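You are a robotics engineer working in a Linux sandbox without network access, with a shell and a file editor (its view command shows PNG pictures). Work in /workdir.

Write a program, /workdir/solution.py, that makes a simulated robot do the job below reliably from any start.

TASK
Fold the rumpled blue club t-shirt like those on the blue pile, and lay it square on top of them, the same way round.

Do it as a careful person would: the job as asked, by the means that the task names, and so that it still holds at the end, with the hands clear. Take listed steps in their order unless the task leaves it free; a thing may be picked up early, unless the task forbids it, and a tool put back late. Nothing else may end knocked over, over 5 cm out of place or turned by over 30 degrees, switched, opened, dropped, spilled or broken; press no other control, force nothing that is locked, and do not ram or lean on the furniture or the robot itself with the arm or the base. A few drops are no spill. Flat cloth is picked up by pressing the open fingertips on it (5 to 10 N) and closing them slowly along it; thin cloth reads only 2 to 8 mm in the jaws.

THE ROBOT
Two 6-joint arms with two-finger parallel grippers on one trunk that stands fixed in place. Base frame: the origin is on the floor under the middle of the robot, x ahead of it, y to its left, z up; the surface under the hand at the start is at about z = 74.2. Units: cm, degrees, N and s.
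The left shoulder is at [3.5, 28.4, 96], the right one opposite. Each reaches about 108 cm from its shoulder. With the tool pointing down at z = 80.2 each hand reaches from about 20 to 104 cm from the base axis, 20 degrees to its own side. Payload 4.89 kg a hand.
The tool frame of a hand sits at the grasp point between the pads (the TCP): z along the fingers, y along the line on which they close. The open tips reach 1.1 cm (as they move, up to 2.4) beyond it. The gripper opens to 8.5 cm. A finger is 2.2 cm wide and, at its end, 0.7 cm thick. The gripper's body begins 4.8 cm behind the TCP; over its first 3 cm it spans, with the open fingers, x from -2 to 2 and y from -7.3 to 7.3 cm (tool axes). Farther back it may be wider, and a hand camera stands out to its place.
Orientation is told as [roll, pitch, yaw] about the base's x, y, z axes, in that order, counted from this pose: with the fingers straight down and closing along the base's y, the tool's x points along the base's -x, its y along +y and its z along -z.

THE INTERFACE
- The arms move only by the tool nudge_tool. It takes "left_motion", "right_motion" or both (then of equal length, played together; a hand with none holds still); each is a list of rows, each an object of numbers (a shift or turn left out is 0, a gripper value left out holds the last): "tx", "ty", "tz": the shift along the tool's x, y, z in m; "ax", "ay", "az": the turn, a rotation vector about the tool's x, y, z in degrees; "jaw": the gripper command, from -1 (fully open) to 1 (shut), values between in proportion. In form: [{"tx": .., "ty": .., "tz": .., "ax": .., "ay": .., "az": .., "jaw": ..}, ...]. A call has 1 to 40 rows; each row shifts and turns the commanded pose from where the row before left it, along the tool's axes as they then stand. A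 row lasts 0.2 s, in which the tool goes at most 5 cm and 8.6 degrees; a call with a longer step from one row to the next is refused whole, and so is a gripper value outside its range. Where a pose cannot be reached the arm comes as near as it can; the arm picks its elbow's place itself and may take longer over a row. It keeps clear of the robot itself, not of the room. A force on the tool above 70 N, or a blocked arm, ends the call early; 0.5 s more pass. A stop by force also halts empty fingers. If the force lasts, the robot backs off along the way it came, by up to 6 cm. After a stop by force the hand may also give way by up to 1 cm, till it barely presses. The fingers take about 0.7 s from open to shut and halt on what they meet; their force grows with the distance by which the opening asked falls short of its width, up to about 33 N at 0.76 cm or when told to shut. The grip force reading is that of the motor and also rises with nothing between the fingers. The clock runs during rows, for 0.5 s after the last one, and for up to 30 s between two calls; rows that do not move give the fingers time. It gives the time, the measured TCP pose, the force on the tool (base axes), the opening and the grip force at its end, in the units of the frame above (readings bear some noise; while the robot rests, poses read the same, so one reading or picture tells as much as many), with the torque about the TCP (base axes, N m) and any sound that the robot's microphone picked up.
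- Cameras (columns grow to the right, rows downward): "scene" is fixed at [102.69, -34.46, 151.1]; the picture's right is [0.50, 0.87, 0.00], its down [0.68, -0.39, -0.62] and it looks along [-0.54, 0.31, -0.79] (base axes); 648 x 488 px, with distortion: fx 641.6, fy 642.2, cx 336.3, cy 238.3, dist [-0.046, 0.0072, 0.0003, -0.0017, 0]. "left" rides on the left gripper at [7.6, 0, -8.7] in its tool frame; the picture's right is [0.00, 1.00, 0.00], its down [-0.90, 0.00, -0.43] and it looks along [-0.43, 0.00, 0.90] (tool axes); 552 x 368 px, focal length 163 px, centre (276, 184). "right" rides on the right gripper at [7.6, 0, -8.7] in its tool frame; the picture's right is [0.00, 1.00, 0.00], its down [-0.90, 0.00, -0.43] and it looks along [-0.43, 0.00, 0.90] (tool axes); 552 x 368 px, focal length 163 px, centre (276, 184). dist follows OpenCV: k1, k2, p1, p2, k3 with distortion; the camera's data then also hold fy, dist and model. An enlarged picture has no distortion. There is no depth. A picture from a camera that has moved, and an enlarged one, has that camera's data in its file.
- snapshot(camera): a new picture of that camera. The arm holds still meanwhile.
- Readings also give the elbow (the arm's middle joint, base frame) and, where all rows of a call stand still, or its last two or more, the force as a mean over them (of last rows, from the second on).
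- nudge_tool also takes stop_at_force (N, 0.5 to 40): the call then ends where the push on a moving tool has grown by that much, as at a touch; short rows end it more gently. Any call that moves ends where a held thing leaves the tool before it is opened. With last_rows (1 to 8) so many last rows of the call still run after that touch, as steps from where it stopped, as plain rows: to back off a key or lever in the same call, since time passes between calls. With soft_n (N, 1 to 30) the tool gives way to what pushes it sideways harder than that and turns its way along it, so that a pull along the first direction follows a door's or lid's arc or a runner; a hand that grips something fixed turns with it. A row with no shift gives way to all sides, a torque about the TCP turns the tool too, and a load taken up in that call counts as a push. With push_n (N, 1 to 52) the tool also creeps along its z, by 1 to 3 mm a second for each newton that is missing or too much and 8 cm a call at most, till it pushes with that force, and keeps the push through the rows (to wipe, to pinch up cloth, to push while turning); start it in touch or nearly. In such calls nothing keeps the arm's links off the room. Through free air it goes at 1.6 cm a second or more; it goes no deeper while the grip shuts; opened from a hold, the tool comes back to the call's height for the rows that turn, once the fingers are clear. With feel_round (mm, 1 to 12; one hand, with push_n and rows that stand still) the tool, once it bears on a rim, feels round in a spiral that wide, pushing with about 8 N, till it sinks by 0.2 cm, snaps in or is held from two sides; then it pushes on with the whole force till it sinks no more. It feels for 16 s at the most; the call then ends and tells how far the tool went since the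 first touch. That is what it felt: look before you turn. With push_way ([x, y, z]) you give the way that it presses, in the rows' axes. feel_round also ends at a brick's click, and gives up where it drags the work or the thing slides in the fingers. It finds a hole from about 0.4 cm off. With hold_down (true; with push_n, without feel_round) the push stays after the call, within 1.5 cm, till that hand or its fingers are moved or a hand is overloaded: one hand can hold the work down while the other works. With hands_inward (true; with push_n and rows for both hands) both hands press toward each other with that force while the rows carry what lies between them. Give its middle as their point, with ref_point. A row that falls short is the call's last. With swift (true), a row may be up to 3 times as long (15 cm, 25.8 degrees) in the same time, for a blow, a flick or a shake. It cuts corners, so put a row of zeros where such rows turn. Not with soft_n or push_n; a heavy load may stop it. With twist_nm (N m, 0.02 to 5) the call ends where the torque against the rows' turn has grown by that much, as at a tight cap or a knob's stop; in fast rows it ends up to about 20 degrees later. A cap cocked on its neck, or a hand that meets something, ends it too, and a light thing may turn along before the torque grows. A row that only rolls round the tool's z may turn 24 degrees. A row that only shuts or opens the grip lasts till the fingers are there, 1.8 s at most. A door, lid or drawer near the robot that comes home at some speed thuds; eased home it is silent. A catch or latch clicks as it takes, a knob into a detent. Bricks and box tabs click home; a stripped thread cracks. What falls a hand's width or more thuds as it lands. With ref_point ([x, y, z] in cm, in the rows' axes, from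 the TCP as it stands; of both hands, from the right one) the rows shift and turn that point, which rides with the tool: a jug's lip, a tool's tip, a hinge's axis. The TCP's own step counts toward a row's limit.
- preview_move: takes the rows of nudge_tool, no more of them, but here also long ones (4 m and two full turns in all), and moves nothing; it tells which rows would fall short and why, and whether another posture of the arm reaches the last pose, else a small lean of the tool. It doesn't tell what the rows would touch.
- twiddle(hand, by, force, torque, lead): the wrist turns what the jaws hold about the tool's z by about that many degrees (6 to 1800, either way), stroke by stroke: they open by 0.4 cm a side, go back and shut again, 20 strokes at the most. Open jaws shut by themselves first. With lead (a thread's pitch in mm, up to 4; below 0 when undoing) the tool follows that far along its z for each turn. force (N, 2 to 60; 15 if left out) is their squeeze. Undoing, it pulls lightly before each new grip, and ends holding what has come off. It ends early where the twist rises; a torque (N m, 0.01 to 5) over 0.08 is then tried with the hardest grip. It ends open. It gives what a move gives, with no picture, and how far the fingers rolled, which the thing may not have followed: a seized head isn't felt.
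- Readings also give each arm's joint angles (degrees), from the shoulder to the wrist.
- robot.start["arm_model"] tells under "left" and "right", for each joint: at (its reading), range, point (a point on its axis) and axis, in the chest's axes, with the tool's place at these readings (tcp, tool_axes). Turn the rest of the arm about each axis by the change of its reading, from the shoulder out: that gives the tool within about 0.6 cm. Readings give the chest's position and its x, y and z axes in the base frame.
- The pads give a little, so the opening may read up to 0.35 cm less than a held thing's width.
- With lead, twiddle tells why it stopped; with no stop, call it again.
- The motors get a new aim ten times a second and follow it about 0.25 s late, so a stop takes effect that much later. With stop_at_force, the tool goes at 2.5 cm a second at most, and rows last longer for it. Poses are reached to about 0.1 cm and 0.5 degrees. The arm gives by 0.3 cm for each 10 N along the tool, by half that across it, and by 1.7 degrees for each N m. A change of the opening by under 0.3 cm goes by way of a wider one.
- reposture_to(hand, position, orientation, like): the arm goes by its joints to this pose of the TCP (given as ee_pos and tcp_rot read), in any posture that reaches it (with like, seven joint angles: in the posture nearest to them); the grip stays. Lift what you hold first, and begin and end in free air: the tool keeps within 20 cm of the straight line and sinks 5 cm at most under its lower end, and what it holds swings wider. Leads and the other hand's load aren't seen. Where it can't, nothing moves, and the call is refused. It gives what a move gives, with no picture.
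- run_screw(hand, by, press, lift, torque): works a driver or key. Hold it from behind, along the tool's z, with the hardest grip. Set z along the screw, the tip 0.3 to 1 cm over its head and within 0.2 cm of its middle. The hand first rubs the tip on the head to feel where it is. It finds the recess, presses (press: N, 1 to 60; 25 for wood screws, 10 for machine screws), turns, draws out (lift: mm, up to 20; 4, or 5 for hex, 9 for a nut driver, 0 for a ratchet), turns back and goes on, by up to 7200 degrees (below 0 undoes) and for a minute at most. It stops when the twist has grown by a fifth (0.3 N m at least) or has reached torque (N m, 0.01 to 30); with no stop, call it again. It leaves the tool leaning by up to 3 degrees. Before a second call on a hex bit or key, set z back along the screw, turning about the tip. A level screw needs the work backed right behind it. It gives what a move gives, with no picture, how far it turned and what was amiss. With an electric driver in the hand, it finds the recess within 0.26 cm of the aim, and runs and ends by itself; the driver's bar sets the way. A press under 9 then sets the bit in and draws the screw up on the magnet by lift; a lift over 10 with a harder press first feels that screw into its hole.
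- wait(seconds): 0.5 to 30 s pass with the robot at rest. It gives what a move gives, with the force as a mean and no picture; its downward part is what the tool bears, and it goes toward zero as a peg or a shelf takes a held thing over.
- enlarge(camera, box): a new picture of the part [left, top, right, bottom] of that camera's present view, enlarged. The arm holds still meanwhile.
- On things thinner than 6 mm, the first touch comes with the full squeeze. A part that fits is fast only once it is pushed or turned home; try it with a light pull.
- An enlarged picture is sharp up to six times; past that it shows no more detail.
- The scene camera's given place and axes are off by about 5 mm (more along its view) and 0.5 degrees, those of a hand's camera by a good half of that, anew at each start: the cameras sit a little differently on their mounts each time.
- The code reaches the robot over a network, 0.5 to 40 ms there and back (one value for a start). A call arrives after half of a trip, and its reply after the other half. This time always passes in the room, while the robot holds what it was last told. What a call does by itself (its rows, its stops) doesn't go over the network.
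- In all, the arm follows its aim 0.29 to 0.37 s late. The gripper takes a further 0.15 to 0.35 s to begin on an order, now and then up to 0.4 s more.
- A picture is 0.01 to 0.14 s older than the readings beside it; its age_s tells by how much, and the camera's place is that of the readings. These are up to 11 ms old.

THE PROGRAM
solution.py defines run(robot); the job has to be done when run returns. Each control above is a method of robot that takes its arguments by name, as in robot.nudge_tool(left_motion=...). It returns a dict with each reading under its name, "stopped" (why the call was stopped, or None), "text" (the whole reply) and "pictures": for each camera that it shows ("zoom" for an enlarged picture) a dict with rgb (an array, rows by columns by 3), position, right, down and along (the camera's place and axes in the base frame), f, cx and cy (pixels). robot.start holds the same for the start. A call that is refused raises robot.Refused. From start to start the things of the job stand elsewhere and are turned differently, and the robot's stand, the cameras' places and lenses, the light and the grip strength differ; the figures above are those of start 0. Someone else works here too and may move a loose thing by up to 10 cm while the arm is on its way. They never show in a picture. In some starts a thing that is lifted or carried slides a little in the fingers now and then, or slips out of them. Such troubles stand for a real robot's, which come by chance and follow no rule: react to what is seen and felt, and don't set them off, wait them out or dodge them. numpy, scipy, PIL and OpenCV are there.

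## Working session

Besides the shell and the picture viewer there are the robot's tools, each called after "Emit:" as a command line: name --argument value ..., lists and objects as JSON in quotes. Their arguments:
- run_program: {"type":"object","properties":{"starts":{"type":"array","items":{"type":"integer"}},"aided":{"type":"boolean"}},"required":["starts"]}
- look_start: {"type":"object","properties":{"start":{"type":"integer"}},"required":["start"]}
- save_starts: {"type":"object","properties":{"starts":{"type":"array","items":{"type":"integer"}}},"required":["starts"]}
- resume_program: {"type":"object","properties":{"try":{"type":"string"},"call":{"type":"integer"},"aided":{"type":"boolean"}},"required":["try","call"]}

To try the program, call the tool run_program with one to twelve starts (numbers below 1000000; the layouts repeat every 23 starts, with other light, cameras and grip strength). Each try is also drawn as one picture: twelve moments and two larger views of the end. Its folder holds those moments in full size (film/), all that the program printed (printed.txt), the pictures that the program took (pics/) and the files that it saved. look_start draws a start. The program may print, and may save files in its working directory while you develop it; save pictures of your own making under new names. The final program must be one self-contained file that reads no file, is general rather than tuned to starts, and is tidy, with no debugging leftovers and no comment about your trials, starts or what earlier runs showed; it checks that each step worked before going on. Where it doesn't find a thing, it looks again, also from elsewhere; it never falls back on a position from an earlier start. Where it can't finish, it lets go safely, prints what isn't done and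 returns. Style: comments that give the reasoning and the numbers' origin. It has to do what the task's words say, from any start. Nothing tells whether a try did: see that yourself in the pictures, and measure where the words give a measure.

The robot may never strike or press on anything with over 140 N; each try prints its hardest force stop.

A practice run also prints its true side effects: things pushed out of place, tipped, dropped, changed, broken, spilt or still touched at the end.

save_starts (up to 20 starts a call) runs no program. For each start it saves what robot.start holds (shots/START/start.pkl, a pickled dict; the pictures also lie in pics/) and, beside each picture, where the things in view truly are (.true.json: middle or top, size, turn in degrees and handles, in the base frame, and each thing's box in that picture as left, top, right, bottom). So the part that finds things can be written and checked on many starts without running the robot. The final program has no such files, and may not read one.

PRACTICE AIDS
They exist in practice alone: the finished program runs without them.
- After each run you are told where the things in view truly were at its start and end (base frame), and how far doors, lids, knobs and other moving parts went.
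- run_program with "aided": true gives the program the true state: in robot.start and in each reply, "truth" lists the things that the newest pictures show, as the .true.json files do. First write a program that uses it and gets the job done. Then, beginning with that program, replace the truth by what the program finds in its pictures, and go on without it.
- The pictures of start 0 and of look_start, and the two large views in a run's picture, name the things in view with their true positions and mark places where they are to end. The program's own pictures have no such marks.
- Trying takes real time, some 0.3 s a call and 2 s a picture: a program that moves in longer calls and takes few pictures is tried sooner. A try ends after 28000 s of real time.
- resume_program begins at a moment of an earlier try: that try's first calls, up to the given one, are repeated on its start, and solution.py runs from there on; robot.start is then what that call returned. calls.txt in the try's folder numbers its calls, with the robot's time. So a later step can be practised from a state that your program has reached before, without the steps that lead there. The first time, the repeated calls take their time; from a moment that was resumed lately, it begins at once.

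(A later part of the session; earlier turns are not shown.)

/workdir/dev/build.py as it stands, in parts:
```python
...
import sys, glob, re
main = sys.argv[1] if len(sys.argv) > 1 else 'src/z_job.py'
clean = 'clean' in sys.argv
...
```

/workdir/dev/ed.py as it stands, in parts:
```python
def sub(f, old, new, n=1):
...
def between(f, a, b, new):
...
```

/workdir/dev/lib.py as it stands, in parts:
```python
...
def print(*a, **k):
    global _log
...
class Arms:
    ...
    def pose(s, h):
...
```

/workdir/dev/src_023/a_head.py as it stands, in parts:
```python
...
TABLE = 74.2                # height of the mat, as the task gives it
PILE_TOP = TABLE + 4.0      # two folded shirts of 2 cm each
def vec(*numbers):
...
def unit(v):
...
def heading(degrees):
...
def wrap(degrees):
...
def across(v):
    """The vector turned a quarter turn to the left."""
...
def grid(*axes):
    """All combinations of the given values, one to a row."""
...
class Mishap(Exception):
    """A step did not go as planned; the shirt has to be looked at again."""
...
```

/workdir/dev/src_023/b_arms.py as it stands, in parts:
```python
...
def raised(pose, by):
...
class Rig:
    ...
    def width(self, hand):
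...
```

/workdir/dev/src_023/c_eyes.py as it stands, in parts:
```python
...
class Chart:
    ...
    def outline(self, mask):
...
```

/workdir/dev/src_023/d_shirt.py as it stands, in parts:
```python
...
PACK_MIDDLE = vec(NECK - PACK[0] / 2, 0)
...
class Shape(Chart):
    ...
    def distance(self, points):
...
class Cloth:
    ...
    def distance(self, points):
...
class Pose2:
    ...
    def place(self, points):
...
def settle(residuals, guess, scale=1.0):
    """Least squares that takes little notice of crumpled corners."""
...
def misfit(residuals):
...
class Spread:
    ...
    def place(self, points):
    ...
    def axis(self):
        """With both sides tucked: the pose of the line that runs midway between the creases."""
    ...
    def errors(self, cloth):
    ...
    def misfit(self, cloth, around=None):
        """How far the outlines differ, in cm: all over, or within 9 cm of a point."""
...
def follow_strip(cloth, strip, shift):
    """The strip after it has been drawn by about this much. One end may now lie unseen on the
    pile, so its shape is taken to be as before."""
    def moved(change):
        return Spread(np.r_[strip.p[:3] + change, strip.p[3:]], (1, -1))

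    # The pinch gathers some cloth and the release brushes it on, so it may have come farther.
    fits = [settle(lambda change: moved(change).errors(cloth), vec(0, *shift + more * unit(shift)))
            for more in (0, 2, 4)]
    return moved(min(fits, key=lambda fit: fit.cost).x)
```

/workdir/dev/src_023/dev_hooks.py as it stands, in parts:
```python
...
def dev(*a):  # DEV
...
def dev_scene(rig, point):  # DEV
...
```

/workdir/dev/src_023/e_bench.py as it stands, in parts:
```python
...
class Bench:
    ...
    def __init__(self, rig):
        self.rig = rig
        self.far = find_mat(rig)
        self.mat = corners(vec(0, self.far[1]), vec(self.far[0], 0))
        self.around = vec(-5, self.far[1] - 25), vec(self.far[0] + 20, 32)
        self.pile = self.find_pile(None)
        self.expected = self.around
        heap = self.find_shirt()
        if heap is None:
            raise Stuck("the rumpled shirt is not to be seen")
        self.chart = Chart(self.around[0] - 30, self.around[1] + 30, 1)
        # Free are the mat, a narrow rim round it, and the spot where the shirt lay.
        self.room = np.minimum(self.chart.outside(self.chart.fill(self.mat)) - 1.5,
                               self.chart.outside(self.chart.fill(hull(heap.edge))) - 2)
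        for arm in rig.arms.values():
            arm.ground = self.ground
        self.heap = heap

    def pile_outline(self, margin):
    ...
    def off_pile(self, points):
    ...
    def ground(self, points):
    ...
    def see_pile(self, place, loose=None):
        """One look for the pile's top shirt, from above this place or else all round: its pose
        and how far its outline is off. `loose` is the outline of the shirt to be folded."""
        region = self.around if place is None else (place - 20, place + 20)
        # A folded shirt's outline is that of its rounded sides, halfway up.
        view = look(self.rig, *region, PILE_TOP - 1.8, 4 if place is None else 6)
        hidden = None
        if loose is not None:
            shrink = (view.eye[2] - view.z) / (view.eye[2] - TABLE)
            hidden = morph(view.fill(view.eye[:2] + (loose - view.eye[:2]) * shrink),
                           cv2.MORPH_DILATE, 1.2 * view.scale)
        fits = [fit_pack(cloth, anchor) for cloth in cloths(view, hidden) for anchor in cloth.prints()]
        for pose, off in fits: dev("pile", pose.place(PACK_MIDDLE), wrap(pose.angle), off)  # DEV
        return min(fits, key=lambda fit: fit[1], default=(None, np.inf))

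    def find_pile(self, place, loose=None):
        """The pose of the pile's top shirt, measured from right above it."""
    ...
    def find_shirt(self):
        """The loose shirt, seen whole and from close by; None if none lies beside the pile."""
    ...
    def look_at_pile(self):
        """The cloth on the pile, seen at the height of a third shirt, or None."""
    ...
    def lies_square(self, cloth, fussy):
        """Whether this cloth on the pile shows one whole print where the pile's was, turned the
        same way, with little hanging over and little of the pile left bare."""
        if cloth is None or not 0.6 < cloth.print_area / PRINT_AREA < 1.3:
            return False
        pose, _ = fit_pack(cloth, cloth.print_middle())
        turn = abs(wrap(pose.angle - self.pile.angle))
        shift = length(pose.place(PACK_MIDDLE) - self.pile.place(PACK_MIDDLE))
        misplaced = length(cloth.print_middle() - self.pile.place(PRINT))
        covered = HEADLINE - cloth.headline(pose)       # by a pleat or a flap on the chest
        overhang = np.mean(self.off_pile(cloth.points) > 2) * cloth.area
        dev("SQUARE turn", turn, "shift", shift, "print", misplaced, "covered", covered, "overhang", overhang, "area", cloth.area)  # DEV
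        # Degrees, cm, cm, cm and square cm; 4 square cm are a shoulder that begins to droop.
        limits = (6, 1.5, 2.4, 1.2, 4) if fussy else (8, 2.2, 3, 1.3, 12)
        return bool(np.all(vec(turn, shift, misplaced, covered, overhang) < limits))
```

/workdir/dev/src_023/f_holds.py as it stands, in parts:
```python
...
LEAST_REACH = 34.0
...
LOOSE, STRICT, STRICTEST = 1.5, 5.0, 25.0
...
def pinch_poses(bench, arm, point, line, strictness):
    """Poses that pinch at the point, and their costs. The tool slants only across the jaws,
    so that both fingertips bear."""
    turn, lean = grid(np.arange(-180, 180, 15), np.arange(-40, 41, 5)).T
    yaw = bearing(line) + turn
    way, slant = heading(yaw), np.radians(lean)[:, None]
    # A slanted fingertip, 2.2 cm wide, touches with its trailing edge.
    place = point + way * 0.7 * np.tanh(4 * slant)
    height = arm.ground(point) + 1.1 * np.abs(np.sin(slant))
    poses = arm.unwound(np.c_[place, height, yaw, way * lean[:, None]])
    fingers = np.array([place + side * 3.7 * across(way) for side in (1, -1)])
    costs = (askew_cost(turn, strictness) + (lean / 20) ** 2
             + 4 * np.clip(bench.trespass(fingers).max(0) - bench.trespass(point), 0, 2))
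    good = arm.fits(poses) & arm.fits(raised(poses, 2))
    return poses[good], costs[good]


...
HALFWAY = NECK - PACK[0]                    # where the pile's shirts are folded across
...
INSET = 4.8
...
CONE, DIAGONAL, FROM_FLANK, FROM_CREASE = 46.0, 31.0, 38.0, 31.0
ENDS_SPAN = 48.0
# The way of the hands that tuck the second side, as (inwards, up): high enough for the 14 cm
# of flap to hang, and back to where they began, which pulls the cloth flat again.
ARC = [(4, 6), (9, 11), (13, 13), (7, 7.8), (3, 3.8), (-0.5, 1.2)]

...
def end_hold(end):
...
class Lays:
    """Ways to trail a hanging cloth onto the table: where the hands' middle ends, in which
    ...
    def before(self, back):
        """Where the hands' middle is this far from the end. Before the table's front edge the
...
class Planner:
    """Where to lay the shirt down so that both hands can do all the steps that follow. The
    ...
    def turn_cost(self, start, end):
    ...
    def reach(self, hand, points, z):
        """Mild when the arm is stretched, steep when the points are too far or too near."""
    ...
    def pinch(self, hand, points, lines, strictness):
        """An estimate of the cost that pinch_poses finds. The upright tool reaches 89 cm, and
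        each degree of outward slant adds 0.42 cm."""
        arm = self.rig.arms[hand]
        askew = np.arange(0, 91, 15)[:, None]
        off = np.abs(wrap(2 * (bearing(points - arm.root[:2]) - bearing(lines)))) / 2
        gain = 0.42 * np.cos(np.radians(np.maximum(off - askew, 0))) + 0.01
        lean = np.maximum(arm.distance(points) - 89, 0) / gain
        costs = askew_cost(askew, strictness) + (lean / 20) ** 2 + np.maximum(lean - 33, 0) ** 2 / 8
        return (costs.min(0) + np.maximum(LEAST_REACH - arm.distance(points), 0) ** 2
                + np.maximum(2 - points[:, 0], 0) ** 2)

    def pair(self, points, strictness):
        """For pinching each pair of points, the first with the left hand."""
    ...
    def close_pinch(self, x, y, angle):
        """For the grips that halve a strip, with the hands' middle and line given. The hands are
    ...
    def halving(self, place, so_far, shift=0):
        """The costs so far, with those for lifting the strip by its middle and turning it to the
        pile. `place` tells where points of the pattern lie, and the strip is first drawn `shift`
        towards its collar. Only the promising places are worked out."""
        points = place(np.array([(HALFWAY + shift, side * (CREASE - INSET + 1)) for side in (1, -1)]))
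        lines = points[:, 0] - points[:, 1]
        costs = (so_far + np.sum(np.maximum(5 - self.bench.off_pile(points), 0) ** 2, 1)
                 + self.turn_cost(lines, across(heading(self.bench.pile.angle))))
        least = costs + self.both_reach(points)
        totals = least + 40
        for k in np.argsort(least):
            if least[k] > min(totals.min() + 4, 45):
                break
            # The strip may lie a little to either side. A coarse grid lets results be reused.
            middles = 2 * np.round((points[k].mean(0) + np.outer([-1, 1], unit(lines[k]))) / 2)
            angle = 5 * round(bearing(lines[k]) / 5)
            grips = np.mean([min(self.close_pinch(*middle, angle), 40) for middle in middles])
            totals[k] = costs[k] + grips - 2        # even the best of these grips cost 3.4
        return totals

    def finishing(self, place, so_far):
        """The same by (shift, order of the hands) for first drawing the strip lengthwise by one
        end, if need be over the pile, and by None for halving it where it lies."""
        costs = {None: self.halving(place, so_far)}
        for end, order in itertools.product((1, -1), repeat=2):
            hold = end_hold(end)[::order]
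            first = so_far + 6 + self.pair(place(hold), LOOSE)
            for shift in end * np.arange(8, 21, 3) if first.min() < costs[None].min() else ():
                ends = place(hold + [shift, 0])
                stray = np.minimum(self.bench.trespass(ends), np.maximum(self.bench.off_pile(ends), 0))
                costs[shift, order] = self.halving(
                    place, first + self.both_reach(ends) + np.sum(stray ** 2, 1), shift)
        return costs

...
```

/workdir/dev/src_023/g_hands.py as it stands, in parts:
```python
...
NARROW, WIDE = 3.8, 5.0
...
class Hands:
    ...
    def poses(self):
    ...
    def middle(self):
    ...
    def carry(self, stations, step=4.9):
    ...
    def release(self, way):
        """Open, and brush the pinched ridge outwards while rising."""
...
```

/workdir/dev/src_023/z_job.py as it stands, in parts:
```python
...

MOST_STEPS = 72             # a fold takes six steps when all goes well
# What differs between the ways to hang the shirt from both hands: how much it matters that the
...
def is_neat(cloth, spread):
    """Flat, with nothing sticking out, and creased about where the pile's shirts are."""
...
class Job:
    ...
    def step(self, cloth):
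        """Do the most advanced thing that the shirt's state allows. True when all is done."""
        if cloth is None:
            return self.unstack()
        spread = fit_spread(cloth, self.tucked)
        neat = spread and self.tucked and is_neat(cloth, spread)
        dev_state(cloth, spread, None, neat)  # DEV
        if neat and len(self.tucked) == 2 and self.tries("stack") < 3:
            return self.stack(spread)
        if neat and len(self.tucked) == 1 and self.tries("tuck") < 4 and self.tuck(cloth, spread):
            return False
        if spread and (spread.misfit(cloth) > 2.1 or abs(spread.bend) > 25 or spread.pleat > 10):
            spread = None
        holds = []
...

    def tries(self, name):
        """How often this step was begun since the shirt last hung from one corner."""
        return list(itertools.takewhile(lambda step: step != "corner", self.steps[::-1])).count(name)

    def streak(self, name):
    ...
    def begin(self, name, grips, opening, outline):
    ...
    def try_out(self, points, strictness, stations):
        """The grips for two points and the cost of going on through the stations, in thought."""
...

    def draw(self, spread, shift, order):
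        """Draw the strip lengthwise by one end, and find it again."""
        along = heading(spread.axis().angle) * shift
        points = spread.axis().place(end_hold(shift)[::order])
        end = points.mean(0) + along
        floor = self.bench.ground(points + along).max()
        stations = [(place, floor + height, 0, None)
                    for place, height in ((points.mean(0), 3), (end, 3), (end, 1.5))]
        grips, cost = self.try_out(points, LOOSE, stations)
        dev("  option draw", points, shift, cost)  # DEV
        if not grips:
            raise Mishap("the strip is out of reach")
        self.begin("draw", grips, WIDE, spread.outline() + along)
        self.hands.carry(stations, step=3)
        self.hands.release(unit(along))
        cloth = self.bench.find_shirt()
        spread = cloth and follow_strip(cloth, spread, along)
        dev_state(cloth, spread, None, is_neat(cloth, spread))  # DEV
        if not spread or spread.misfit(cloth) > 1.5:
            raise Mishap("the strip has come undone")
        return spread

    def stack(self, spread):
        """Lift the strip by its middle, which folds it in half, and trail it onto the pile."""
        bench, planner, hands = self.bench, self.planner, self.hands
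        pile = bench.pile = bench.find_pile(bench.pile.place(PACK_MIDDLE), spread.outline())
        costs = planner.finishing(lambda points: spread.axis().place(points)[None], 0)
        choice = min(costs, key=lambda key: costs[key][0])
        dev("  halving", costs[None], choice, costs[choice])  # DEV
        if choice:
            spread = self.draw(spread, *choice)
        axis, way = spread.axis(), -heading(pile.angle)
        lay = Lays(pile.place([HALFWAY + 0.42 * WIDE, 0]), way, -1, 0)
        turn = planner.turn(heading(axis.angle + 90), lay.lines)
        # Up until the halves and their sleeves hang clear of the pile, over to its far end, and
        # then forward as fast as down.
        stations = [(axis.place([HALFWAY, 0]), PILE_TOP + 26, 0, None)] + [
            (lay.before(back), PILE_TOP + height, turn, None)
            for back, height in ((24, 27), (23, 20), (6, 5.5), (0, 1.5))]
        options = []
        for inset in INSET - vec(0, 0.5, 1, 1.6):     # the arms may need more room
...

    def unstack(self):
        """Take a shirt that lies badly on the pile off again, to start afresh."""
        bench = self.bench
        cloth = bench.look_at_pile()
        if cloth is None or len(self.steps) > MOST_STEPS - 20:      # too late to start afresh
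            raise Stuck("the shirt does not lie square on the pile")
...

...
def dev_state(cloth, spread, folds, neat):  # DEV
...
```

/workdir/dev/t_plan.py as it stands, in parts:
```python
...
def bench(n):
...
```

```bash
cd /workdir && cat > dev/t_map.py <<'EOF'
import sys; sys.path.insert(0,'/workdir/dev')
from t_plan import *
for n in map(int,sys.argv[1:]):
    b=bench(n); P=S.Planner(b); print('layout',n,{h:a.root.round(1) for h,a in b.rig.arms.items()},'left',round(P.left))
    for ang in (180,165,195,0):
        print(' angle',ang,'  u=',*[f'{u:5d}' for u in range(4,24,2)])
        for v in range(0,-16,-2):
            print(f'   v={v:4d}     ',*[f'{min(P.close_pinch(u,v,ang),99):5.1f}' for u in range(4,24,2)])
EOF
time python3 dev/t_map.py 22 2
```

```text
layout 22 {'left': array([-31. ,  83.3,  96. ]), 'right': array([-31. ,  -0.7,  96. ])} left 90
 angle 180   u=     4     6     8    10    12    14    16    18    20    22
   v=   0       18.2  20.1  22.1  22.0  22.0  22.0  22.0  22.0  19.7  19.2
   v=  -2       15.1  19.5  21.3  21.2  21.2  21.2  21.4  22.0  21.9  18.0
   v=  -4       12.5   6.1   6.3   6.2   6.4   7.8   8.2  15.5  20.8  33.5
   v=  -6       11.6   7.9   7.9   7.8   8.0   8.0   8.2  33.5  33.7  33.7
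   v=  -8       12.4  10.0   9.2   8.2   8.7  11.5  33.5  33.7  34.2  34.2
   v= -10       15.8  11.6  11.3  11.5  11.5  11.9  34.2  34.2  34.6  99.0
   v= -12       19.4  15.6  12.4  15.9  16.3  34.2  34.6  99.0  99.0  99.0
   v= -14       21.8  16.7  16.3  39.8  39.8  99.0  99.0  99.0  99.0  99.0
 angle 165   u=     4     6     8    10    12    14    16    18    20    22
   v=   0       25.1  21.9  24.1  24.1  23.0  22.2  21.5  21.0  14.5  13.0
   v=  -2       12.6  17.7  17.5  17.3  17.3  17.3  17.5  17.5  16.5  14.9
   v=  -4       11.2   8.6   8.3   8.1   8.1   8.3   8.3   8.3  11.2  24.2
   v=  -6       11.1   6.7   6.1   6.0   6.0   6.2  11.2  15.5  24.2  24.3
   v=  -8       12.9   9.5   7.9   6.2   6.4   6.9  24.2  24.2  24.3  24.5
   v= -10       16.4  11.6   8.1   8.0   8.2   8.7  24.3  24.5  24.5  24.9
   v= -12       17.7  11.5   9.8   8.7  25.1  24.6  24.5  24.9  99.0  99.0
   v= -14       18.5  13.8  11.5  11.9  28.9  29.2  99.0  99.0  99.0  99.0
 angle 195   u=     4     6     8    10    12    14    16    18    20    22
   v=   0       14.3  17.3  20.6  20.6  22.3  22.3  22.3  26.0  24.5  30.0
   v=  -2       16.3  19.5  19.4  19.4  19.4  19.5  19.7  25.7  28.8  38.0
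   v=  -4       10.1   9.7   9.8  13.0  13.0  13.1  29.7  39.3  40.0  40.0
   v=  -6       12.9  11.1  11.2  11.2  11.5  11.9  39.3  40.0  40.8  41.7
   v=  -8       15.6  13.0  12.2  15.6  15.9  16.3  40.8  40.8  41.7  46.2
   v= -10       16.4  16.1  15.9  16.3  45.1  40.8  41.7  46.2  99.0  99.0
   v= -12       22.5  21.2  21.2  21.5  45.3  46.2  99.0  99.0  99.0  99.0
   v= -14       24.4  27.7  27.7  99.0  99.0  99.0  99.0  99.0  99.0  99.0
 angle 0   u=     4     6     8    10    12    14    16    18    20    22
   v=   0       99.0  27.2  29.8  31.9  31.4  31.4  32.6  33.4  33.6  34.3
   v=  -2       43.3  39.7  39.7  41.3  43.2  39.7  35.5  51.5  51.2  51.5
   v=  -4       46.9  99.0  40.1  40.5  40.5  37.4  44.8  43.7  42.6  99.0
   v=  -6       60.8  60.6  40.5  52.6  42.6  50.2  46.9  99.0  43.5  99.0
   v=  -8       68.2  52.6  52.8  47.7  50.2  46.0  44.6  99.0  99.0  99.0
   v= -10       58.0  53.2  55.4  51.0  52.3  99.0  99.0  99.0  99.0  99.0
   v= -12       62.3  57.2  52.3  99.0  99.0  99.0  99.0  99.0  99.0  99.0
   v= -14       63.2  99.0  99.0  99.0  99.0  99.0  99.0  99.0  99.0  99.0
layout 2 {'left': array([-36. ,  78.3,  96. ]), 'right': array([-36. ,  -5.7,  96. ])} left 90
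 angle 180   u=     4     6     8    10    12    14    16    18    20    22
   v=   0       17.4  20.0  22.1  22.1  22.1  22.1  22.1  22.1  19.7  18.9
   v=  -2       13.7  19.0  21.3  21.3  21.3  21.3  21.3  21.4  17.6  15.4
   v=  -4        6.1   6.1   6.1   6.1   6.1   6.1   6.1   6.2   6.4  15.6
   v=  -6        6.1   6.1   6.1   6.1   6.1   6.2   6.4  11.3  15.6  26.9
   v=  -8        6.1   6.1   6.1   6.4   6.9   7.9   8.0   8.2   8.7  29.8
   v= -10        6.7   6.9   7.9   8.0   8.2   8.2  11.3  11.5  34.1  34.1
   v= -12        8.0   8.0   8.2   8.7  11.3  11.5  12.0  15.9  34.6  99.0
   v= -14       11.3  11.3  11.5  11.5  12.0  15.9  16.3  34.6  99.0  99.0
 angle 165   u=     4     6     8    10    12    14    16    18    20    22
   v=   0       20.9  18.5  20.8  20.8  20.8  20.8  20.8  20.8  14.4  12.9
   v=  -2       10.7  15.9  15.9  15.9  15.9  15.9  15.9  15.9  14.4  13.2
   v=  -4        8.1   7.6   7.3   7.3   7.3   7.3   7.3   7.3   7.3   7.3
   v=  -6        6.2   6.1   6.1   6.1   5.6   5.3   5.3   6.8   6.8  20.5
   v=  -8        6.2   6.1   6.1   6.1   6.1   6.1   6.1   5.8   6.3  20.8
   v= -10        6.2   6.1   6.1   6.1   6.2   6.2   6.4  24.2  24.2  24.5
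   v= -12        6.6   6.1   6.2   6.4   6.9   8.0   8.2   8.7  24.5  24.9
   v= -14        7.9   7.2   8.0   8.2   8.2   8.7  11.5  24.9  99.0  99.0
 angle 195   u=     4     6     8    10    12    14    16    18    20    22
   v=   0       14.1  15.4  20.6  20.6  20.6  20.6  20.6  20.6  21.2  25.7
   v=  -2       14.1  16.6  17.8  17.8  17.8  18.0  19.4  23.5  21.4  19.3
   v=  -4        8.0   8.0   8.0   9.7   9.7   9.7   9.8  10.1  17.5  34.3
   v=  -6        7.9   7.9   7.9   7.9   8.0   8.7  11.2  11.3  11.5  35.0
   v=  -8        7.9   8.0   8.2  11.2  11.3  11.3  11.5  40.0  39.6  40.4
   v= -10       11.2  11.2  11.3  11.5  12.0  15.7  15.9  16.3  41.7  46.2
   v= -12       11.5  12.0  15.7  15.9  15.9  16.3  21.3  46.2  99.0  99.0
   v= -14       15.9  15.9  16.3  21.3  21.6  21.6  46.2  99.0  99.0  99.0
 angle 0   u=     4     6     8    10    12    14    16    18    20    22
   v=   0       23.0  99.0  99.0  29.2  30.9  31.1  31.8  28.8  28.8  33.6
   v=  -2       99.0  25.0  27.2  25.3  31.1  29.1  32.6  35.3  49.9  50.6
   v=  -4       99.0  99.0  22.7  25.4  29.5  25.0  36.9  40.4  41.1  41.9
   v=  -6       99.0  99.0  33.0  34.4  30.1  36.9  41.1  41.9  41.9  99.0
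   v=  -8       99.0  36.1  37.7  36.9  37.7  41.1  41.9  42.9  99.0  99.0
   v= -10       45.4  46.3  37.7  37.7  43.1  41.9  42.9  99.0  99.0  99.0
   v= -12       57.3  39.5  47.2  45.5  44.0  99.0  99.0  99.0  99.0  99.0
   v= -14       43.2  35.8  51.6  47.2  99.0  99.0  99.0  99.0  99.0  99.0
real	0m9.326s
user	0m9.134s
sys	0m0.349s
```

```bash
cd /workdir && for s in 298 275 257 255; do echo "== $s"; grep -E "^(STEP (crease|tuck|draw|stack)|  halving|  option (draw|stack)|MISHAP|pile|STATE)" runs/023_start$s/log.txt | grep -B6 -A9 -m2 "  halving" | cut -c1-200; done
```

```text
== 298
pile [12.7, 10.7] -0.5 0.7
STATE 23 A1082 P98 U0.28 x1.5 p1.2 b-1 [9.7 7.1] neat
STEP tuck left [7.6, -6.7, 74.6, -72.8, 5.9, -19.1] right [18.5, -41.9, 74.2, -72.8, 0.0, -0.0]
pile [12.7, 10.7] -1.3 0.7
STATE 25 A760 P93 U0.19 x0.6 p0.6 b0 [10.1  9.3] [8.  7.8] neat
pile [12.8, 11.2] -1.1 0.6
  halving [265.4] (np.int64(-20), 1) [35.2]
  option draw [[19.8, -1.1], [8.0, -4.8]] -20 3.4
STEP draw left [20.2, -1.6, 74.6, -57.9, 10.6, -16.9] right [8.5, -4.6, 74.5, 17.1, 14.3, 4.4]
STATE 27 A420 P95 U0.20 x0.8 p0.6 b0 [10.1  9.3] [8.  7.8] neat
  option stack [[15.4, 0.6], [7.6, -1.0]] 25.8
  option stack [[15.9, 0.7], [7.2, -1.1]] 25.8
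  option stack [[16.4, 0.8], [6.7, -1.2]] 24.9
  option stack [[17.0, 1.0], [6.1, -1.4]] 23.2
STEP stack left [15.1, 0.1, 78.7, -123.0, -13.6, -21.0] right [8.2, -0.9, 74.5, 12.0, 14.7, 3.1]
MISHAP fell short
--
pile [18.1, 13.0] 16.7 1.3
STATE 129 A1019 P114 U0.31 x2.1 p0.6 b-0 [8.1 7.1] neat
STEP tuck left [5.9, -4.4, 74.5, -89.9, 0.0, -15.0] right [6.0, -40.6, 74.2, -89.9, 0.0, -0.0]
pile [18.1, 13.1] 18.0 1.3
STATE 132 A750 P111 U0.28 x2.4 p0.8 b-0 [8.  9.3] [9.1 7.7] neat
pile [17.4, 15.6] 16.6 0.5
  halving [141.7] (np.int64(20), -1) [14.6]
  option draw [[19.4, -3.9], [7.0, -3.6]] 20 5.7
STEP draw left [19.6, -4.6, 74.8, 103.6, 7.1, -29.2] right [7.6, -3.5, 74.5, 13.6, 14.6, 3.5]
STATE 135 A436 P14 U0.95 x6.2 p0.8 b-0 [8.  9.3] [9.1 7.7]
  option stack [[9.5, 0.9], [16.8, -0.2]] 24.0
  option stack [[9.0, 0.9], [17.3, -0.3]] 23.3
  option stack [[8.5, 1.0], [17.8, -0.4]] 21.7
  option stack [[7.9, 1.1], [18.4, -0.4]] 20.4
STEP stack left [10.1, 0.8, 74.7, -8.4, 24.7, -3.7] right [16.1, -0.1, 74.8, -8.4, -34.6, 5.1]
== 275
pile [13.4, 10.4] -0.8 0.4
STATE 19 A1094 P98 U0.28 x1.6 p0.6 b4 [9.7 8.5] neat
STEP tuck left [20.8, -2.9, 74.7, 96.1, 2.6, -24.9] right [33.5, -35.2, 74.2, -68.9, 0.0, -0.0]
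pile [13.4, 10.4] -1.3 0.5
STATE 21 A769 P100 U0.13 x0.7 p0.8 b0 [8.4 9.6] [11.2  7.4] neat
pile [13.3, 10.7] -1.4 0.3
  halving [206.7] (np.int64(-17), 1) [36.0]
  option draw [[19.2, 0.1], [7.6, -4.3]] -17 2.2
STEP draw left [19.1, -0.5, 78.6, -99.3, -3.2, -19.7] right [7.9, -4.2, 74.3, 20.7, 4.7, 1.8]
MISHAP fell short
pile [13.3, 10.3] -1.7 0.5
STATE 24 A769 P101 U0.17 x0.8 p1.7 b0 [8.6 8.9] [10.8  8.6] neat
pile [13.4, 10.6] -1.8 0.3
  halving [204.3] (np.int64(-17), 1) [36.8]
  option draw [[19.6, 0.3], [7.9, -3.8]] -17 2.2
STEP draw left [19.5, -0.3, 78.6, -100.5, -3.7, -19.7] right [8.1, -3.7, 74.3, 19.5, 4.7, 1.7]
MISHAP fell short
pile [13.3, 10.2] -1.3 0.5
STATE 27 A761 P100 U0.19 x0.8 p2.1 b0 [8.7 9. ] [10.5  8.9] neat
pile [13.4, 10.6] -1.8 0.3
  halving [196.2] (np.int64(-14), 1) [37.3]
  option draw [[19.9, 0.7], [8.1, -3.1]] -14 2.4
STEP draw left [19.8, 0.1, 78.6, -102.0, -4.1, -19.6] right [8.3, -3.0, 74.3, 18.0, 4.8, 1.5]
== 257
pile [12.9, 10.9] -1.0 0.5
STATE 31 A1058 P109 U0.14 x0.6 p0.5 b2 [8.2 8.8] neat
STEP tuck left [7.6, -4.7, 74.5, -90.5, -0.1, -15.0] right [7.3, -42.2, 74.2, -90.5, -0.0, -0.0]
pile [12.9, 10.9] -1.2 0.5
STATE 33 A737 P107 U0.13 x0.5 p0.7 b-0 [7.6 8.1] [9.  9.4] neat
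pile [12.9, 11.3] -1.5 0.5
  halving [167.4] (np.int64(20), -1) [16.4]
  option draw [[20.7, -4.9], [8.3, -4.7]] 20 6.6
STEP draw left [20.8, -5.6, 74.8, 104.0, 8.5, -34.0] right [8.8, -4.7, 74.5, -1.0, 15.0, -0.3]
STATE 35 A406 P0 U0.31 x1.2 p0.7 b-0 [7.6 8.1] [9.  9.4] neat
  option stack [[10.1, 0.6], [17.5, -0.7]] 24.8
  option stack [[9.6, 0.7], [17.9, -0.8]] 23.3
  option stack [[9.1, 0.8], [18.4, -0.9]] 22.4
  option stack [[8.5, 0.9], [19.0, -1.0]] 22.8
STEP stack left [10.7, 0.5, 78.5, -10.1, 14.8, -2.6] right [16.9, -0.3, 74.7, 139.9, -19.1, 16.1]
MISHAP fell short
--
pile [12.9, 13.4] 1.9 0.9
STATE 53 A1056 P109 U0.20 x1.0 p0.7 b-1 [8.7 8.1] neat
STEP tuck left [4.4, -5.0, 74.4, -80.9, 1.6, -9.9] right [10.3, -41.5, 74.2, -80.9, 0.0, -0.0]
pile [12.9, 13.3] 2.9 0.8
STATE 55 A738 P101 U0.18 x0.6 p0.7 b0 [9.8 8.3] [6.9 8.9] neat
pile [12.9, 13.7] 0.8 0.4
  halving [205.6] (np.int64(-20), 1) [36.1]
  option draw [[17.0, -1.4], [4.7, -3.5]] -20 3.0
STEP draw left [16.9, -2.0, 74.6, -95.4, -1.9, -19.9] right [5.0, -3.4, 74.3, 9.6, 4.9, 0.8]
STATE 57 A433 P101 U0.17 x0.6 p0.7 b0 [9.8 8.3] [6.9 8.9] neat
  option stack [[12.8, 0.3], [5.4, -0.2]] inf
  option stack [[13.3, 0.4], [4.9, -0.3]] 33.8
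  option stack [[13.8, 0.4], [4.4, -0.3]] 28.4
  option stack [[14.4, 0.5], [3.9, -0.3]] 21.9
STEP stack left [14.2, -0.0, 74.5, -115.6, -6.5, -13.5] right [4.1, -0.3, 74.3, 4.4, 5.0, 0.4]
== 255
pile [13.5, 10.2] 0.6 0.3
STATE 15 A1010 P104 U0.16 x0.8 p0.5 b0 [7.  8.2] neat
STEP tuck left [6.0, -7.9, 74.5, -91.1, -0.3, -15.0] right [5.4, -44.6, 74.2, -91.1, -0.0, -0.0]
pile [13.5, 10.2] 0.9 0.3
STATE 17 A778 P104 U0.16 x0.7 p0.2 b-0 [ 8.5 10.2] [8.7 8.1] neat
pile [13.5, 10.5] 0.3 0.4
  halving [125.0] (np.int64(20), -1) [14.3]
  option draw [[19.0, -7.2], [6.7, -6.8]] 20 5.6
STEP draw left [19.2, -7.9, 74.8, 102.9, 6.7, -29.2] right [7.2, -6.8, 74.5, -2.1, 15.0, -0.5]
STATE 19 A453 P15 U0.27 x1.2 p0.2 b-0 [ 8.5 10.2] [8.7 8.1] neat
  option stack [[8.9, -1.8], [16.9, -3.1]] 13.8
  option stack [[8.4, -1.8], [17.4, -3.2]] 13.3
  option stack [[7.9, -1.7], [17.9, -3.3]] 12.7
  option stack [[7.3, -1.6], [18.5, -3.4]] 13.4
STEP stack left [9.5, -2.1, 74.8, -24.1, 31.9, -14.3] right [16.9, -3.1, 74.2, 155.9, -0.0, 0.0]
pile [13.9, 11.3] -0.5 0.4
--
pile [13.9, 11.6] -2.4 0.4
STATE 29 A1011 P104 U0.17 x0.6 p0.4 b0 [8.5 6.7] neat
STEP tuck left [5.3, -7.3, 74.4, -89.0, 0.2, -10.0] right [6.0, -44.8, 74.2, -89.0, 0.0, -0.0]
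pile [14.0, 11.5] -1.9 0.4
STATE 31 A754 P104 U0.16 x0.5 p0.9 b-0 [ 7.7 10.4] [9.7 7.1] neat
pile [13.9, 11.5] -2.3 0.4
  halving [134.7] (np.int64(20), -1) [14.1]
  option draw [[18.3, -7.4], [5.9, -7.4]] 20 5.2
STEP draw left [18.3, -8.0, 74.8, 90.2, 0.1, -30.0] right [6.3, -7.4, 74.4, 0.2, 10.0, 0.0]
STATE 33 A462 P15 U0.41 x1.2 p0.9 b-0 [ 7.7 10.4] [9.7 7.1] neat
  option stack [[6.6, -2.6], [14.4, -3.7]] 8.9
  option stack [[6.1, -2.5], [14.9, -3.8]] 7.7
  option stack [[5.6, -2.5], [15.4, -3.9]] 7.0
  option stack [[5.0, -2.4], [16.0, -4.0]] 5.7
STEP stack left [7.3, -2.7, 74.7, -8.2, 24.7, -3.6] right [13.7, -3.6, 74.8, -8.2, -34.6, 5.0]
```

```bash
cd /workdir && ls runs/023_start259 | tr '\n' ' '; cat runs/023_start259/printed.txt; tail -5 runs/023_start259/calls.txt | cut -c1-200; for s in 259 282 280 255; do echo == $s; grep -E "^(pile|SQUARE)" runs/023_start$s/log.txt | tail -4; done; grep -A14 "STEP draw" runs/023_start259/log.txt | cut -c1-260
```

```text
calls.txt film film.png hang25.png log.txt pics printed.txt s05.png s07.png s09.png s11.png s13.png s15.png s17.png s19.png s21.png s23.png s25.png solution.py v01.pkl v01.png v02.pkl v02.png v03.pkl v03.png v04.pkl v04.png v05.pkl v05.png v06.pkl v06.png v07.pkl v07.png v08.pkl v08.png v09.pkl v09.png v10.pkl v10.png v11.pkl v11.png v12.pkl v12.png v13.pkl v13.png v14.pkl v14.png v15.pkl v15.png v16.pkl v16.png v17.pkl v17.png v18.pkl v18.png v19.pkl v19.png v20.pkl v20.png v21.pkl v21.png v22.pkl v22.png v23.pkl v23.png v24.pkl v24.png v25.pkl v25.png v26.pkl v26.png 133 387.0 s nudge_tool
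134 388.9 s nudge_tool
135 393.6 s nudge_tool
136 393.7 s enlarge
137 396.0 s nudge_tool
== 259
pile [13.2, 10.4] 1.5 0.3
pile [13.2, 10.4] 1.7 0.3
pile [13.2, 10.7] 0.8 0.5
SQUARE turn 0.5 shift 0.2 print 1.5 covered 0.2 overhang 0.0 area 404.1
== 282
pile [13.4, 10.5] 0.0 0.3
pile [13.4, 10.5] 0.2 0.3
pile [13.4, 10.8] 0.3 0.3
SQUARE turn 0.7 shift 0.5 print 1.5 covered 0.0 overhang 0.0 area 430.6
== 280
pile [13.2, 10.4] 1.8 0.3
pile [13.2, 10.3] 1.5 0.3
pile [13.1, 10.5] 0.8 0.5
SQUARE turn 2.4 shift 0.3 print 0.7 covered -0.1 overhang 2.0 area 422.5
== 255
pile [13.9, 11.6] -2.4 0.4
pile [14.0, 11.5] -1.9 0.4
pile [13.9, 11.5] -2.3 0.4
SQUARE turn 1.4 shift 0.5 print 1.0 covered -0.1 overhang 0.0 area 404.4
STEP draw left [19.3, -7.7, 74.6, -59.0, 10.3, -17.1] right [7.0, -7.4, 74.4, 1.0, 10.0, 0.2]
   [ 343.9 real  2235] n=24    | l [18.6, -7.7, 84.9, -59.1, 0.1, -29.7] err 0.8 F [-0.1, -1.1, -0.6] w5.0 g0.1 | r [6.9, -7.1, 84.3, 0.5, 10.2, 0.4] err 0.3 F [0.6, -0.2, -0.5] w5.01 g0.0
   [ 345.4 real  2240] n=4    | l [19.6, -7.9, 75.0, -59.1, 10.2, -17.7] err 0.4 F [-0.6, 0.7, -0.4] w5.0 g0.1 | r [7.1, -7.3, 75.0, 1.0, 10.2, 0.5] err 0.2 F [0.6, 0.9, 0.4] w5.01 g0.0
   [ 349.3 real  2283] n=7 {'push_n': 8.0}   | l [19.3, -8.0, 74.8, -58.8, 10.4, -17.6] err 0.5 F [-2.9, -1.5, 7.8] w0.46 g33.4 | r [7.3, -7.5, 74.7, 1.1, 10.2, -0.6] err 0.4 F [2.5, -2.2, 7.7] w0.6 g23.3
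   [ 350.4 real  2296] n=2    | l [19.2, -7.6, 75.9, -59.1, 10.1, -16.5] err 0.7 F [-3.2, -0.6, -0.8] w0.46 g33.8 | r [6.9, -7.3, 76.1, 0.9, 9.8, 0.7] err 0.3 F [2.3, 0.0, -1.5] w0.52 g20.4
   [ 353.3 real  2327] n=11    | l [18.7, 12.7, 79.3, -59.0, -4.8, -8.4] err 0.5 F [-3.5, -1.3, 0.2] w0.46 g34.1 | r [6.2, 13.0, 79.8, 0.9, 10.5, 17.4] err 0.1 F [2.5, -1.3, 0.6] w0.48 g33.8
   [ 355.5 real  2342] n=4    | l [18.7, 14.1, 87.4, -59.1, -4.3, -8.7] err 0.4 F [-0.2, 0.6, 0.1] w3.48 g0.1 | r [5.9, 14.3, 87.6, 0.9, 10.5, 17.4] err 0.4 F [-0.3, -0.4, 0.1] w3.47 g0.1
   [ 360.2 real  2344] n=20    | l [1.0, 92.5, 108.5, 0.0, -0.0, 0.1] err 0.6 F [0.1, 0.8, -0.2] w3.48 g0.0 | r [19.7, -4.8, 93.7, 0.1, -4.2, 0.1] err 0.3 F [1.1, 0.3, -0.1] w3.47 g0.1
view 25 eye [12.9, -4.9, 105.2]
STATE 25 A432 P7 U0.66 x1.0 p0.9 b-0 [7.2 9.4] [10.9  8.2] neat
  option stack [[7.9, -2.1], [16.1, -3.0]] 14.3
  option stack [[7.4, -2.1], [16.6, -3.0]] 13.5
  option stack [[6.9, -2.0], [17.1, -3.1]] 12.8
  option stack [[6.3, -2.0], [17.7, -3.1]] 11.4
STEP stack left [8.6, -2.2, 74.7, -5.8, 24.9, -2.5] right [15.4, -2.9, 74.8, -5.8, -34.8, 3.5]
```

```bash
cd /workdir && cat > /tmp/e1.py <<'EOF'
import sys; sys.path.insert(0,'/workdir/dev')
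from ed import *
sub('f_holds.py','''    good = arm.fits(poses) & arm.fits(raised(poses, 2))
    return poses[good], costs[good]
''','''    # At the pile's edge a finger would slip down the side and shove the pile. So the open jaws
    # keep off it, from their tips up to its height, unless they are well on top.
    off = np.array([bench.off_pile(place + side * across(way) + (edge - up * np.tan(slant)) * way)
                    for side, edge, up in grid([-3.5, 0, 3.5], [-1.1, 1.1], [0, PILE_TOP - TABLE])])
    clear = np.all(off > 0, 0) if arm.ground(point) == TABLE else np.all(off < -1, 0)
    good = clear & arm.fits(poses) & arm.fits(raised(poses, 2))
    return poses[good], costs[good]
''')
sub('f_holds.py','''        return (costs.min(0) + np.maximum(LEAST_REACH - arm.distance(points), 0) ** 2
                + np.maximum(2 - points[:, 0], 0) ** 2)
''','''        return (costs.min(0) + np.maximum(LEAST_REACH - arm.distance(points), 0) ** 2
                + np.maximum(2 - points[:, 0], 0) ** 2
                + 10 * np.maximum(3.5 - self.bench.off_pile(points), 0) ** 2)
''')
sub('f_holds.py','''        costs = (so_far + np.sum(np.maximum(5 - self.bench.off_pile(points), 0) ** 2, 1)
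                 + self.turn_cost(lines, across(heading(self.bench.pile.angle))))
''','''        # Nearer than 7 cm, a strip that lies partly on the pile is still on its way up there.
        costs = (so_far + np.sum(np.maximum(7 - self.bench.off_pile(points), 0) ** 2, 1)
                 + self.turn_cost(lines, across(heading(self.bench.pile.angle))))
''')
sub('f_holds.py','''            for shift in end * np.arange(8, 21, 3) if first.min() < costs[None].min() else ():
''','''            for shift in end * np.arange(8, 23, 2) if first.min() < costs[None].min() else ():
''')
sub('f_holds.py','''ENDS_SPAN = 48.0
''','''ENDS_SPAN = 48.0
# Drawn cloth comes this much farther than the hands: half the wide opening, which the pinch gathers.
GATHERED = 2.5
''')
sub('z_job.py','''        along = heading(spread.axis().angle) * shift
        points = spread.axis().place(end_hold(shift)[::order])
        end = points.mean(0) + along
        floor = self.bench.ground(points + along).max()
''','''        along = heading(spread.axis().angle) * shift
        points = spread.axis().place(end_hold(shift)[::order])
        ends = points + along - GATHERED * unit(along)
        end, floor = ends.mean(0), self.bench.ground(ends).max()
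''')
sub('d_shirt.py','''    # The pinch gathers some cloth and the release brushes it on, so it may have come farther.
    fits = [settle(lambda change: moved(change).errors(cloth), vec(0, *shift + more * unit(shift)))
            for more in (0, 2, 4)]
''','''    fits = [settle(lambda change: moved(change).errors(cloth), vec(0, *shift + more * unit(shift)))
            for more in (-2, 0, 2)]
''')
sub('e_bench.py','''        self.pile = self.find_pile(None)
''','''        self.pile = None
        self.pile = self.find_pile(None)
''')
sub('e_bench.py','''        return min(fits, key=lambda fit: fit[1], default=(None, np.inf))
''','''        if self.pile:       # the chest of the loose shirt can look alike, but seldom lies alike
            fits = [(pose, off) for pose, off in fits if abs(wrap(pose.angle - self.pile.angle)) < 45]
        return min(fits, key=lambda fit: fit[1], default=(None, np.inf))
''')
EOF
python3 /tmp/e1.py; python3 dev/build.py; time python3 dev/t_half.py 2 4 6 9 1 8
```

```text
2029 lines
layout 2
  -1, 1 17.5 [ 19.5 -27. ] 0 collar 90 draw 20 sweep 3.3 gap 2.2 span 0.0 6.2 ask 0,0
  -1, 1 19.8 [ 22.5 -24. ] 10 collar 100 draw 18 sweep 3.3 gap 2.3 span 0.0 8.0 ask -15,0
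  cpu 2.2 616
layout 4
  -1, 1 23.1 [ 21. -24.] 0 collar 90 draw 18 sweep 2.8 gap 1.9 span 0.0 8.0 ask -15,0
  -1, 1 28.1 [ 22.5 -24. ] 10 collar 100 draw 18 sweep 3.3 gap 2.3 span 0.0 11.5 ask -30,0
  cpu 1.3 990
layout 6
   1, 1 21.3 [  6.  -25.5] -170 collar 100 draw 18 sweep 3.3 gap 2.5 span 0.0 6.1 ask -0,0
   1, 1 22.7 [  1.5 -24. ] 180 collar 90 draw 16 sweep 3.4 gap 1.8 span 0.0 6.1 ask 0,0
  -1, 1 17.3 [ 21.  -25.5] 0 collar 90 draw 16 sweep 4.4 gap 1.9 span 0.0 6.9 ask 0,0
  -1, 1 20.9 [ 22.5 -25.5] 10 collar 100 draw 20 sweep 4.3 gap 1.9 span 0.0 7.9 ask -15,0
  cpu 2.4 1783
layout 9
   1,-1 10.1 [ 22.5 -24. ] 0 collar -90 draw -10 sweep 1.7 gap 2.1 span 0.0 3.6 ask 0,0
   1,-1 10.1 [ 22.5 -22.5] 10 collar -80 draw -8 sweep 1.6 gap 2.1 span 0.0 3.6 ask 0,0
  -1, 1 11.9 [ 19.5 -24. ] -90 collar 0 draw 0 sweep 1.1 gap 2.1 span 0.0 5.2 ask 0,-15
  -1, 1 12.8 [ 24.  -28.5] -20 collar 70 draw 0 sweep 2.2 gap 1.8 span 0.0 12.7 ask -15,-30
  cpu 2.1 2852
layout 1
   1, 1 5.5 [ 12.  -16.5] 140 collar 50 draw 0 sweep 0.8 gap 2.1 span 0.0 5.2 ask 0,-15
   1, 1 5.7 [  7.5 -21. ] 150 collar 60 draw 0 sweep 2.8 gap 1.8 span 0.0 6.5 ask 0,0
   1,-1 3.9 [ 27.  -19.5] 30 collar -60 draw 0 sweep 1.3 gap 2.2 span 0.0 3.8 ask 0,0
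   1,-1 4.0 [ 28.5 -18. ] 40 collar -50 draw 0 sweep 1.2 gap 2.1 span 0.0 3.6 ask 0,0
  -1, 1 3.5 [ 21.  -25.5] -90 collar 0 draw 0 sweep 0.6 gap 2.1 span 0.0 3.6 ask 0,-0
  -1, 1 4.3 [ 27. -33.] -40 collar 50 draw 0 sweep 1.1 gap 2.2 span 0.0 5.6 ask 0,-15
  -1,-1 5.6 [  1.5 -25.5] -170 collar -80 draw 0 sweep 1.2 gap 2.1 span 0.0 5.9 ask 15,0
  -1,-1 6.3 [  4.5 -28.5] -160 collar -70 draw 0 sweep 1.3 gap 2.3 span 0.0 5.9 ask 15,0
  cpu 3.7 3939
layout 8
   1, 1 7.1 [ 12. -15.] 140 collar 50 draw 0 sweep 1.0 gap 2.1 span 0.0 5.2 ask 0,-15
   1, 1 8.6 [  7.5 -19.5] 150 collar 60 draw 0 sweep 3.4 gap 1.9 span 0.0 6.5 ask 0,0
   1,-1 4.2 [ 27. -18.] 40 collar -50 draw 0 sweep 1.2 gap 2.1 span 0.0 3.6 ask 0,-0
   1,-1 4.7 [ 27. -18.] 30 collar -60 draw 0 sweep 1.2 gap 2.0 span 0.0 3.6 ask 0,0
  -1, 1 3.8 [ 21.  -25.5] -90 collar 0 draw 0 sweep 0.6 gap 2.1 span 0.0 3.6 ask 0,0
  -1, 1 5.0 [ 27. -33.] -40 collar 50 draw 0 sweep 1.4 gap 1.9 span 0.0 6.2 ask 0,-15
  -1,-1 8.4 [  1.5 -25.5] -170 collar -80 draw 0 sweep 1.6 gap 2.7 span 0.0 7.3 ask 15,0
  -1,-1 9.0 [  0.  -22.5] 180 collar -90 draw 0 sweep 1.7 gap 2.1 span 0.0 8.5 ask 30,0
  cpu 2.2 4855
real	1m21.496s
user	1m18.743s
sys	0m2.823s
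```

```bash
cd /workdir && cat > /tmp/e2.py <<'EOF'
import sys; sys.path.insert(0,'/workdir/dev')
from ed import *
sub('z_job.py','''        if neat and len(self.tucked) == 2 and self.tries("stack") < 3:
            return self.stack(spread)
''','''        if neat and len(self.tucked) == 2 and self.tries("draw", "stack") < 3 and self.stack(spread):
            fussy = len(self.steps) < MOST_STEPS / 3        # while there is ample time to do better
            return self.bench.lies_square(self.bench.look_at_pile(), fussy) or self.unstack()
''')
sub('z_job.py','''    def tries(self, name):
        """How often this step was begun since the shirt last hung from one corner."""
        return list(itertools.takewhile(lambda step: step != "corner", self.steps[::-1])).count(name)
''','''    def tries(self, *names):
        """How often these steps were begun since the shirt last hung from one corner."""
        since = itertools.takewhile(lambda step: step != "corner", self.steps[::-1])
        return sum(step in names for step in since)
''')
between('z_job.py','    def draw(self, spread, shift, order):','    def unstack(self):','''    def draw(self, spread, shift, order):
        """Draw the strip lengthwise by one end and find it again. None if it is out of reach."""
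        along = heading(spread.axis().angle) * shift
        points = spread.axis().place(end_hold(shift)[::order])
        end = points.mean(0) + along - GATHERED * unit(along)
        floor = self.bench.ground(np.linspace(points, points + along, 9)).max()
        stations = [(place, floor + height, 0, None)
                    for place, height in ((points.mean(0), 3), (end, 3), (end, 1.5))]
        grips, cost = self.try_out(points, LOOSE, stations)
        dev("  option draw", points, shift, cost)  # DEV
        if not grips:
            return None
        self.begin("draw", grips, WIDE, spread.outline() + along)
        self.hands.carry(stations, step=3)
        self.hands.release(unit(along))
        cloth = self.bench.find_shirt()
        spread = cloth and follow_strip(cloth, spread, along)
        dev_state(cloth, spread, None, is_neat(cloth, spread))  # DEV
        if not spread or spread.misfit(cloth) > 1.5:
            raise Mishap("the strip has come undone")
        return spread

    def halving_grips(self, spread, stations):
        """The best grips on the middle of the strip, or None."""
        axis, options = spread.axis(), []
        for inset in INSET - vec(0, 0.5, 1, 1.6):       # the arms may need more room
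            half = spread.width(HALFWAY) / 2 - inset
            points = axis.place([(HALFWAY, half), (HALFWAY, -half)])
            grips, cost = self.try_out(points, STRICTEST, stations)
            if grips:
                # Jaws that are askew also gather cloth sideways; close together they pleat the chest.
                askew = max(abs((pose[3] - axis.angle) % 180 - 90) for pose in grips.values())
                wanted = np.interp(askew, [20, 45], [INSET, INSET - 1.6])
                options.append((cost + 10 * abs(inset - wanted), grips))
            dev("  option stack", points, cost)  # DEV
        return min(options, key=lambda option: option[0])[1] if options else None

    def stack(self, spread):
        """Lift the strip by its middle, which folds it in half, and trail it onto the pile.
        False if it lies where that cannot be done."""
        bench, planner, hands = self.bench, self.planner, self.hands
        pile = bench.pile = bench.find_pile(bench.pile.place(PACK_MIDDLE), spread.outline())
        costs = planner.finishing(lambda points: spread.axis().place(points)[None], 0)
        choice = min(costs, key=lambda key: costs[key][0])
        dev("  halving", costs[None], choice, costs[choice])  # DEV
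        if costs[choice][0] > 42:
            return False
        if choice and not (spread := self.draw(spread, *choice)):
            return False
        axis, way = spread.axis(), -heading(pile.angle)
        lay = Lays(pile.place([HALFWAY + 0.42 * WIDE, 0]), way, -1, 0)
        turn = planner.turn(heading(axis.angle + 90), lay.lines)
        # Up until the halves and their sleeves hang clear of the pile, over to its far end, and
        # then forward as fast as down.
        stations = [(axis.place([HALFWAY, 0]), PILE_TOP + 26, 0, None)] + [
            (lay.before(back), PILE_TOP + height, turn, None)
            for back, height in ((24, 27), (23, 20), (6, 5.5), (0, 1.5))]
        grips = self.halving_grips(spread, stations)
        if not grips:
            if choice:
                raise Mishap("the drawn strip is out of reach")
            return False
        self.begin("stack", grips, WIDE, bench.pile_outline(0))
        self.tucked = ()
        hands.carry(stations[:2], step=3.5)
        dev_scene(self.rig, vec(*hands.middle(), PILE_TOP + 12))  # DEV
        hands.carry([(end, z, 0, None) for end, z, _, _ in stations[2:]], step=3)
        hands.release(way)
        return True

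''')
sub('z_job.py','MOST_STEPS = 72 ','MOST_STEPS = 84 ')
sub('z_job.py','len(self.steps) > MOST_STEPS - 20:','len(self.steps) > MOST_STEPS - 30:')
sub('e_bench.py','(8, 2.2, 3, 1.3, 12)','(8, 2.2, 3, 1.3, 8)')
EOF
python3 /tmp/e2.py; python3 dev/build.py; python3 --version; (python3 dev/fake.py 2 4 6 22 25 27 9 15 0 > /tmp/f1.txt 2>&1 &) ; python3 dev/fake.py 29 45 48 50 52 68 17 8 1 > /tmp/f2.txt 2>&1; sleep 20; cat /tmp/f1.txt /tmp/f2.txt
```

```text
2042 lines
Python 3.13.15
2 187s cpu15 gap2 corner ends flank crease tuck draw stack ['DRAW', 'STACK [-0.2  5.6] [-1.  -4.6] True']
4 283s cpu15 gap2 corner ends flank crease tuck crease tuck crease tuck draw stack ['DRAW', 'STACK [-0.2  5. ] [-0.6 -4.2] True']
6 186s cpu21 gap2 corner ends flank crease tuck draw stack ['DRAW', 'STACK [-0.2  5.6] [-1.  -4.6] True']
22 232s cpu15 gap2 corner ends flank crease tuck crease tuck draw stack ['DRAW', 'STACK [-0.   5.2] [-0.6 -4.2] True']
25 239s cpu16 gap2 corner ends flank crease flank crease tuck draw stack ['DRAW', 'STACK [-0.2  5.8] [-1.  -4.4] True']
27 285s cpu15 gap2 corner ends flank crease tuck crease tuck crease tuck draw stack ['DRAW', 'STACK [-0.  5.] [-0.6 -4.2] True']
9 221s cpu34 gap2 corner ends flank crease tuck crease tuck draw stack ['DRAW', 'STACK [-1.   3.4] [-0.8 -2.2] True']
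15 193s cpu36 gap1 corner ends flank flank crease tuck stack ['STACK [-1.   3.8] [-0.6 -3.4] True']
0 160s cpu28 gap2 corner ends flank crease tuck stack ['STACK [-1.   2.8] [-0.8 -3. ] True']
29 186s cpu20 gap2 corner ends flank crease tuck draw stack ['DRAW', 'STACK [-0.2  5. ] [-1. -5.] True']
45 232s cpu13 gap2 corner ends flank crease tuck crease tuck draw stack ['DRAW', 'STACK [-0.   5.2] [-0.6 -4. ] True']
48 184s cpu16 gap2 corner ends flank crease tuck draw stack ['DRAW', 'STACK [-0.2  5.6] [-1.  -4.6] True']
50 284s cpu15 gap2 corner ends flank crease tuck crease tuck crease tuck draw stack ['DRAW', 'STACK [-0.  5.] [-0.6 -4.2] True']
52 190s cpu22 gap2 corner ends flank crease tuck draw stack ['DRAW', 'STACK [-0.2  5. ] [-1.  -4.2] True']
The shirt is not folded and stacked: the blue pile is not to be seen
68 204s cpu14 gap2 corner ends flank crease tuck crease tuck []
17 179s cpu37 gap2 corner ends flank crease tuck draw stack ['DRAW', 'STACK [-0.8  2.2] [-0.6 -3.4] True']
8 157s cpu27 gap2 corner ends flank crease tuck stack ['STACK [-0.8  3.2] [-0.8 -2.4] True']
1 157s cpu33 gap2 corner ends flank crease tuck stack ['STACK [-0.8  3.2] [-0.8 -2.4] True']
```

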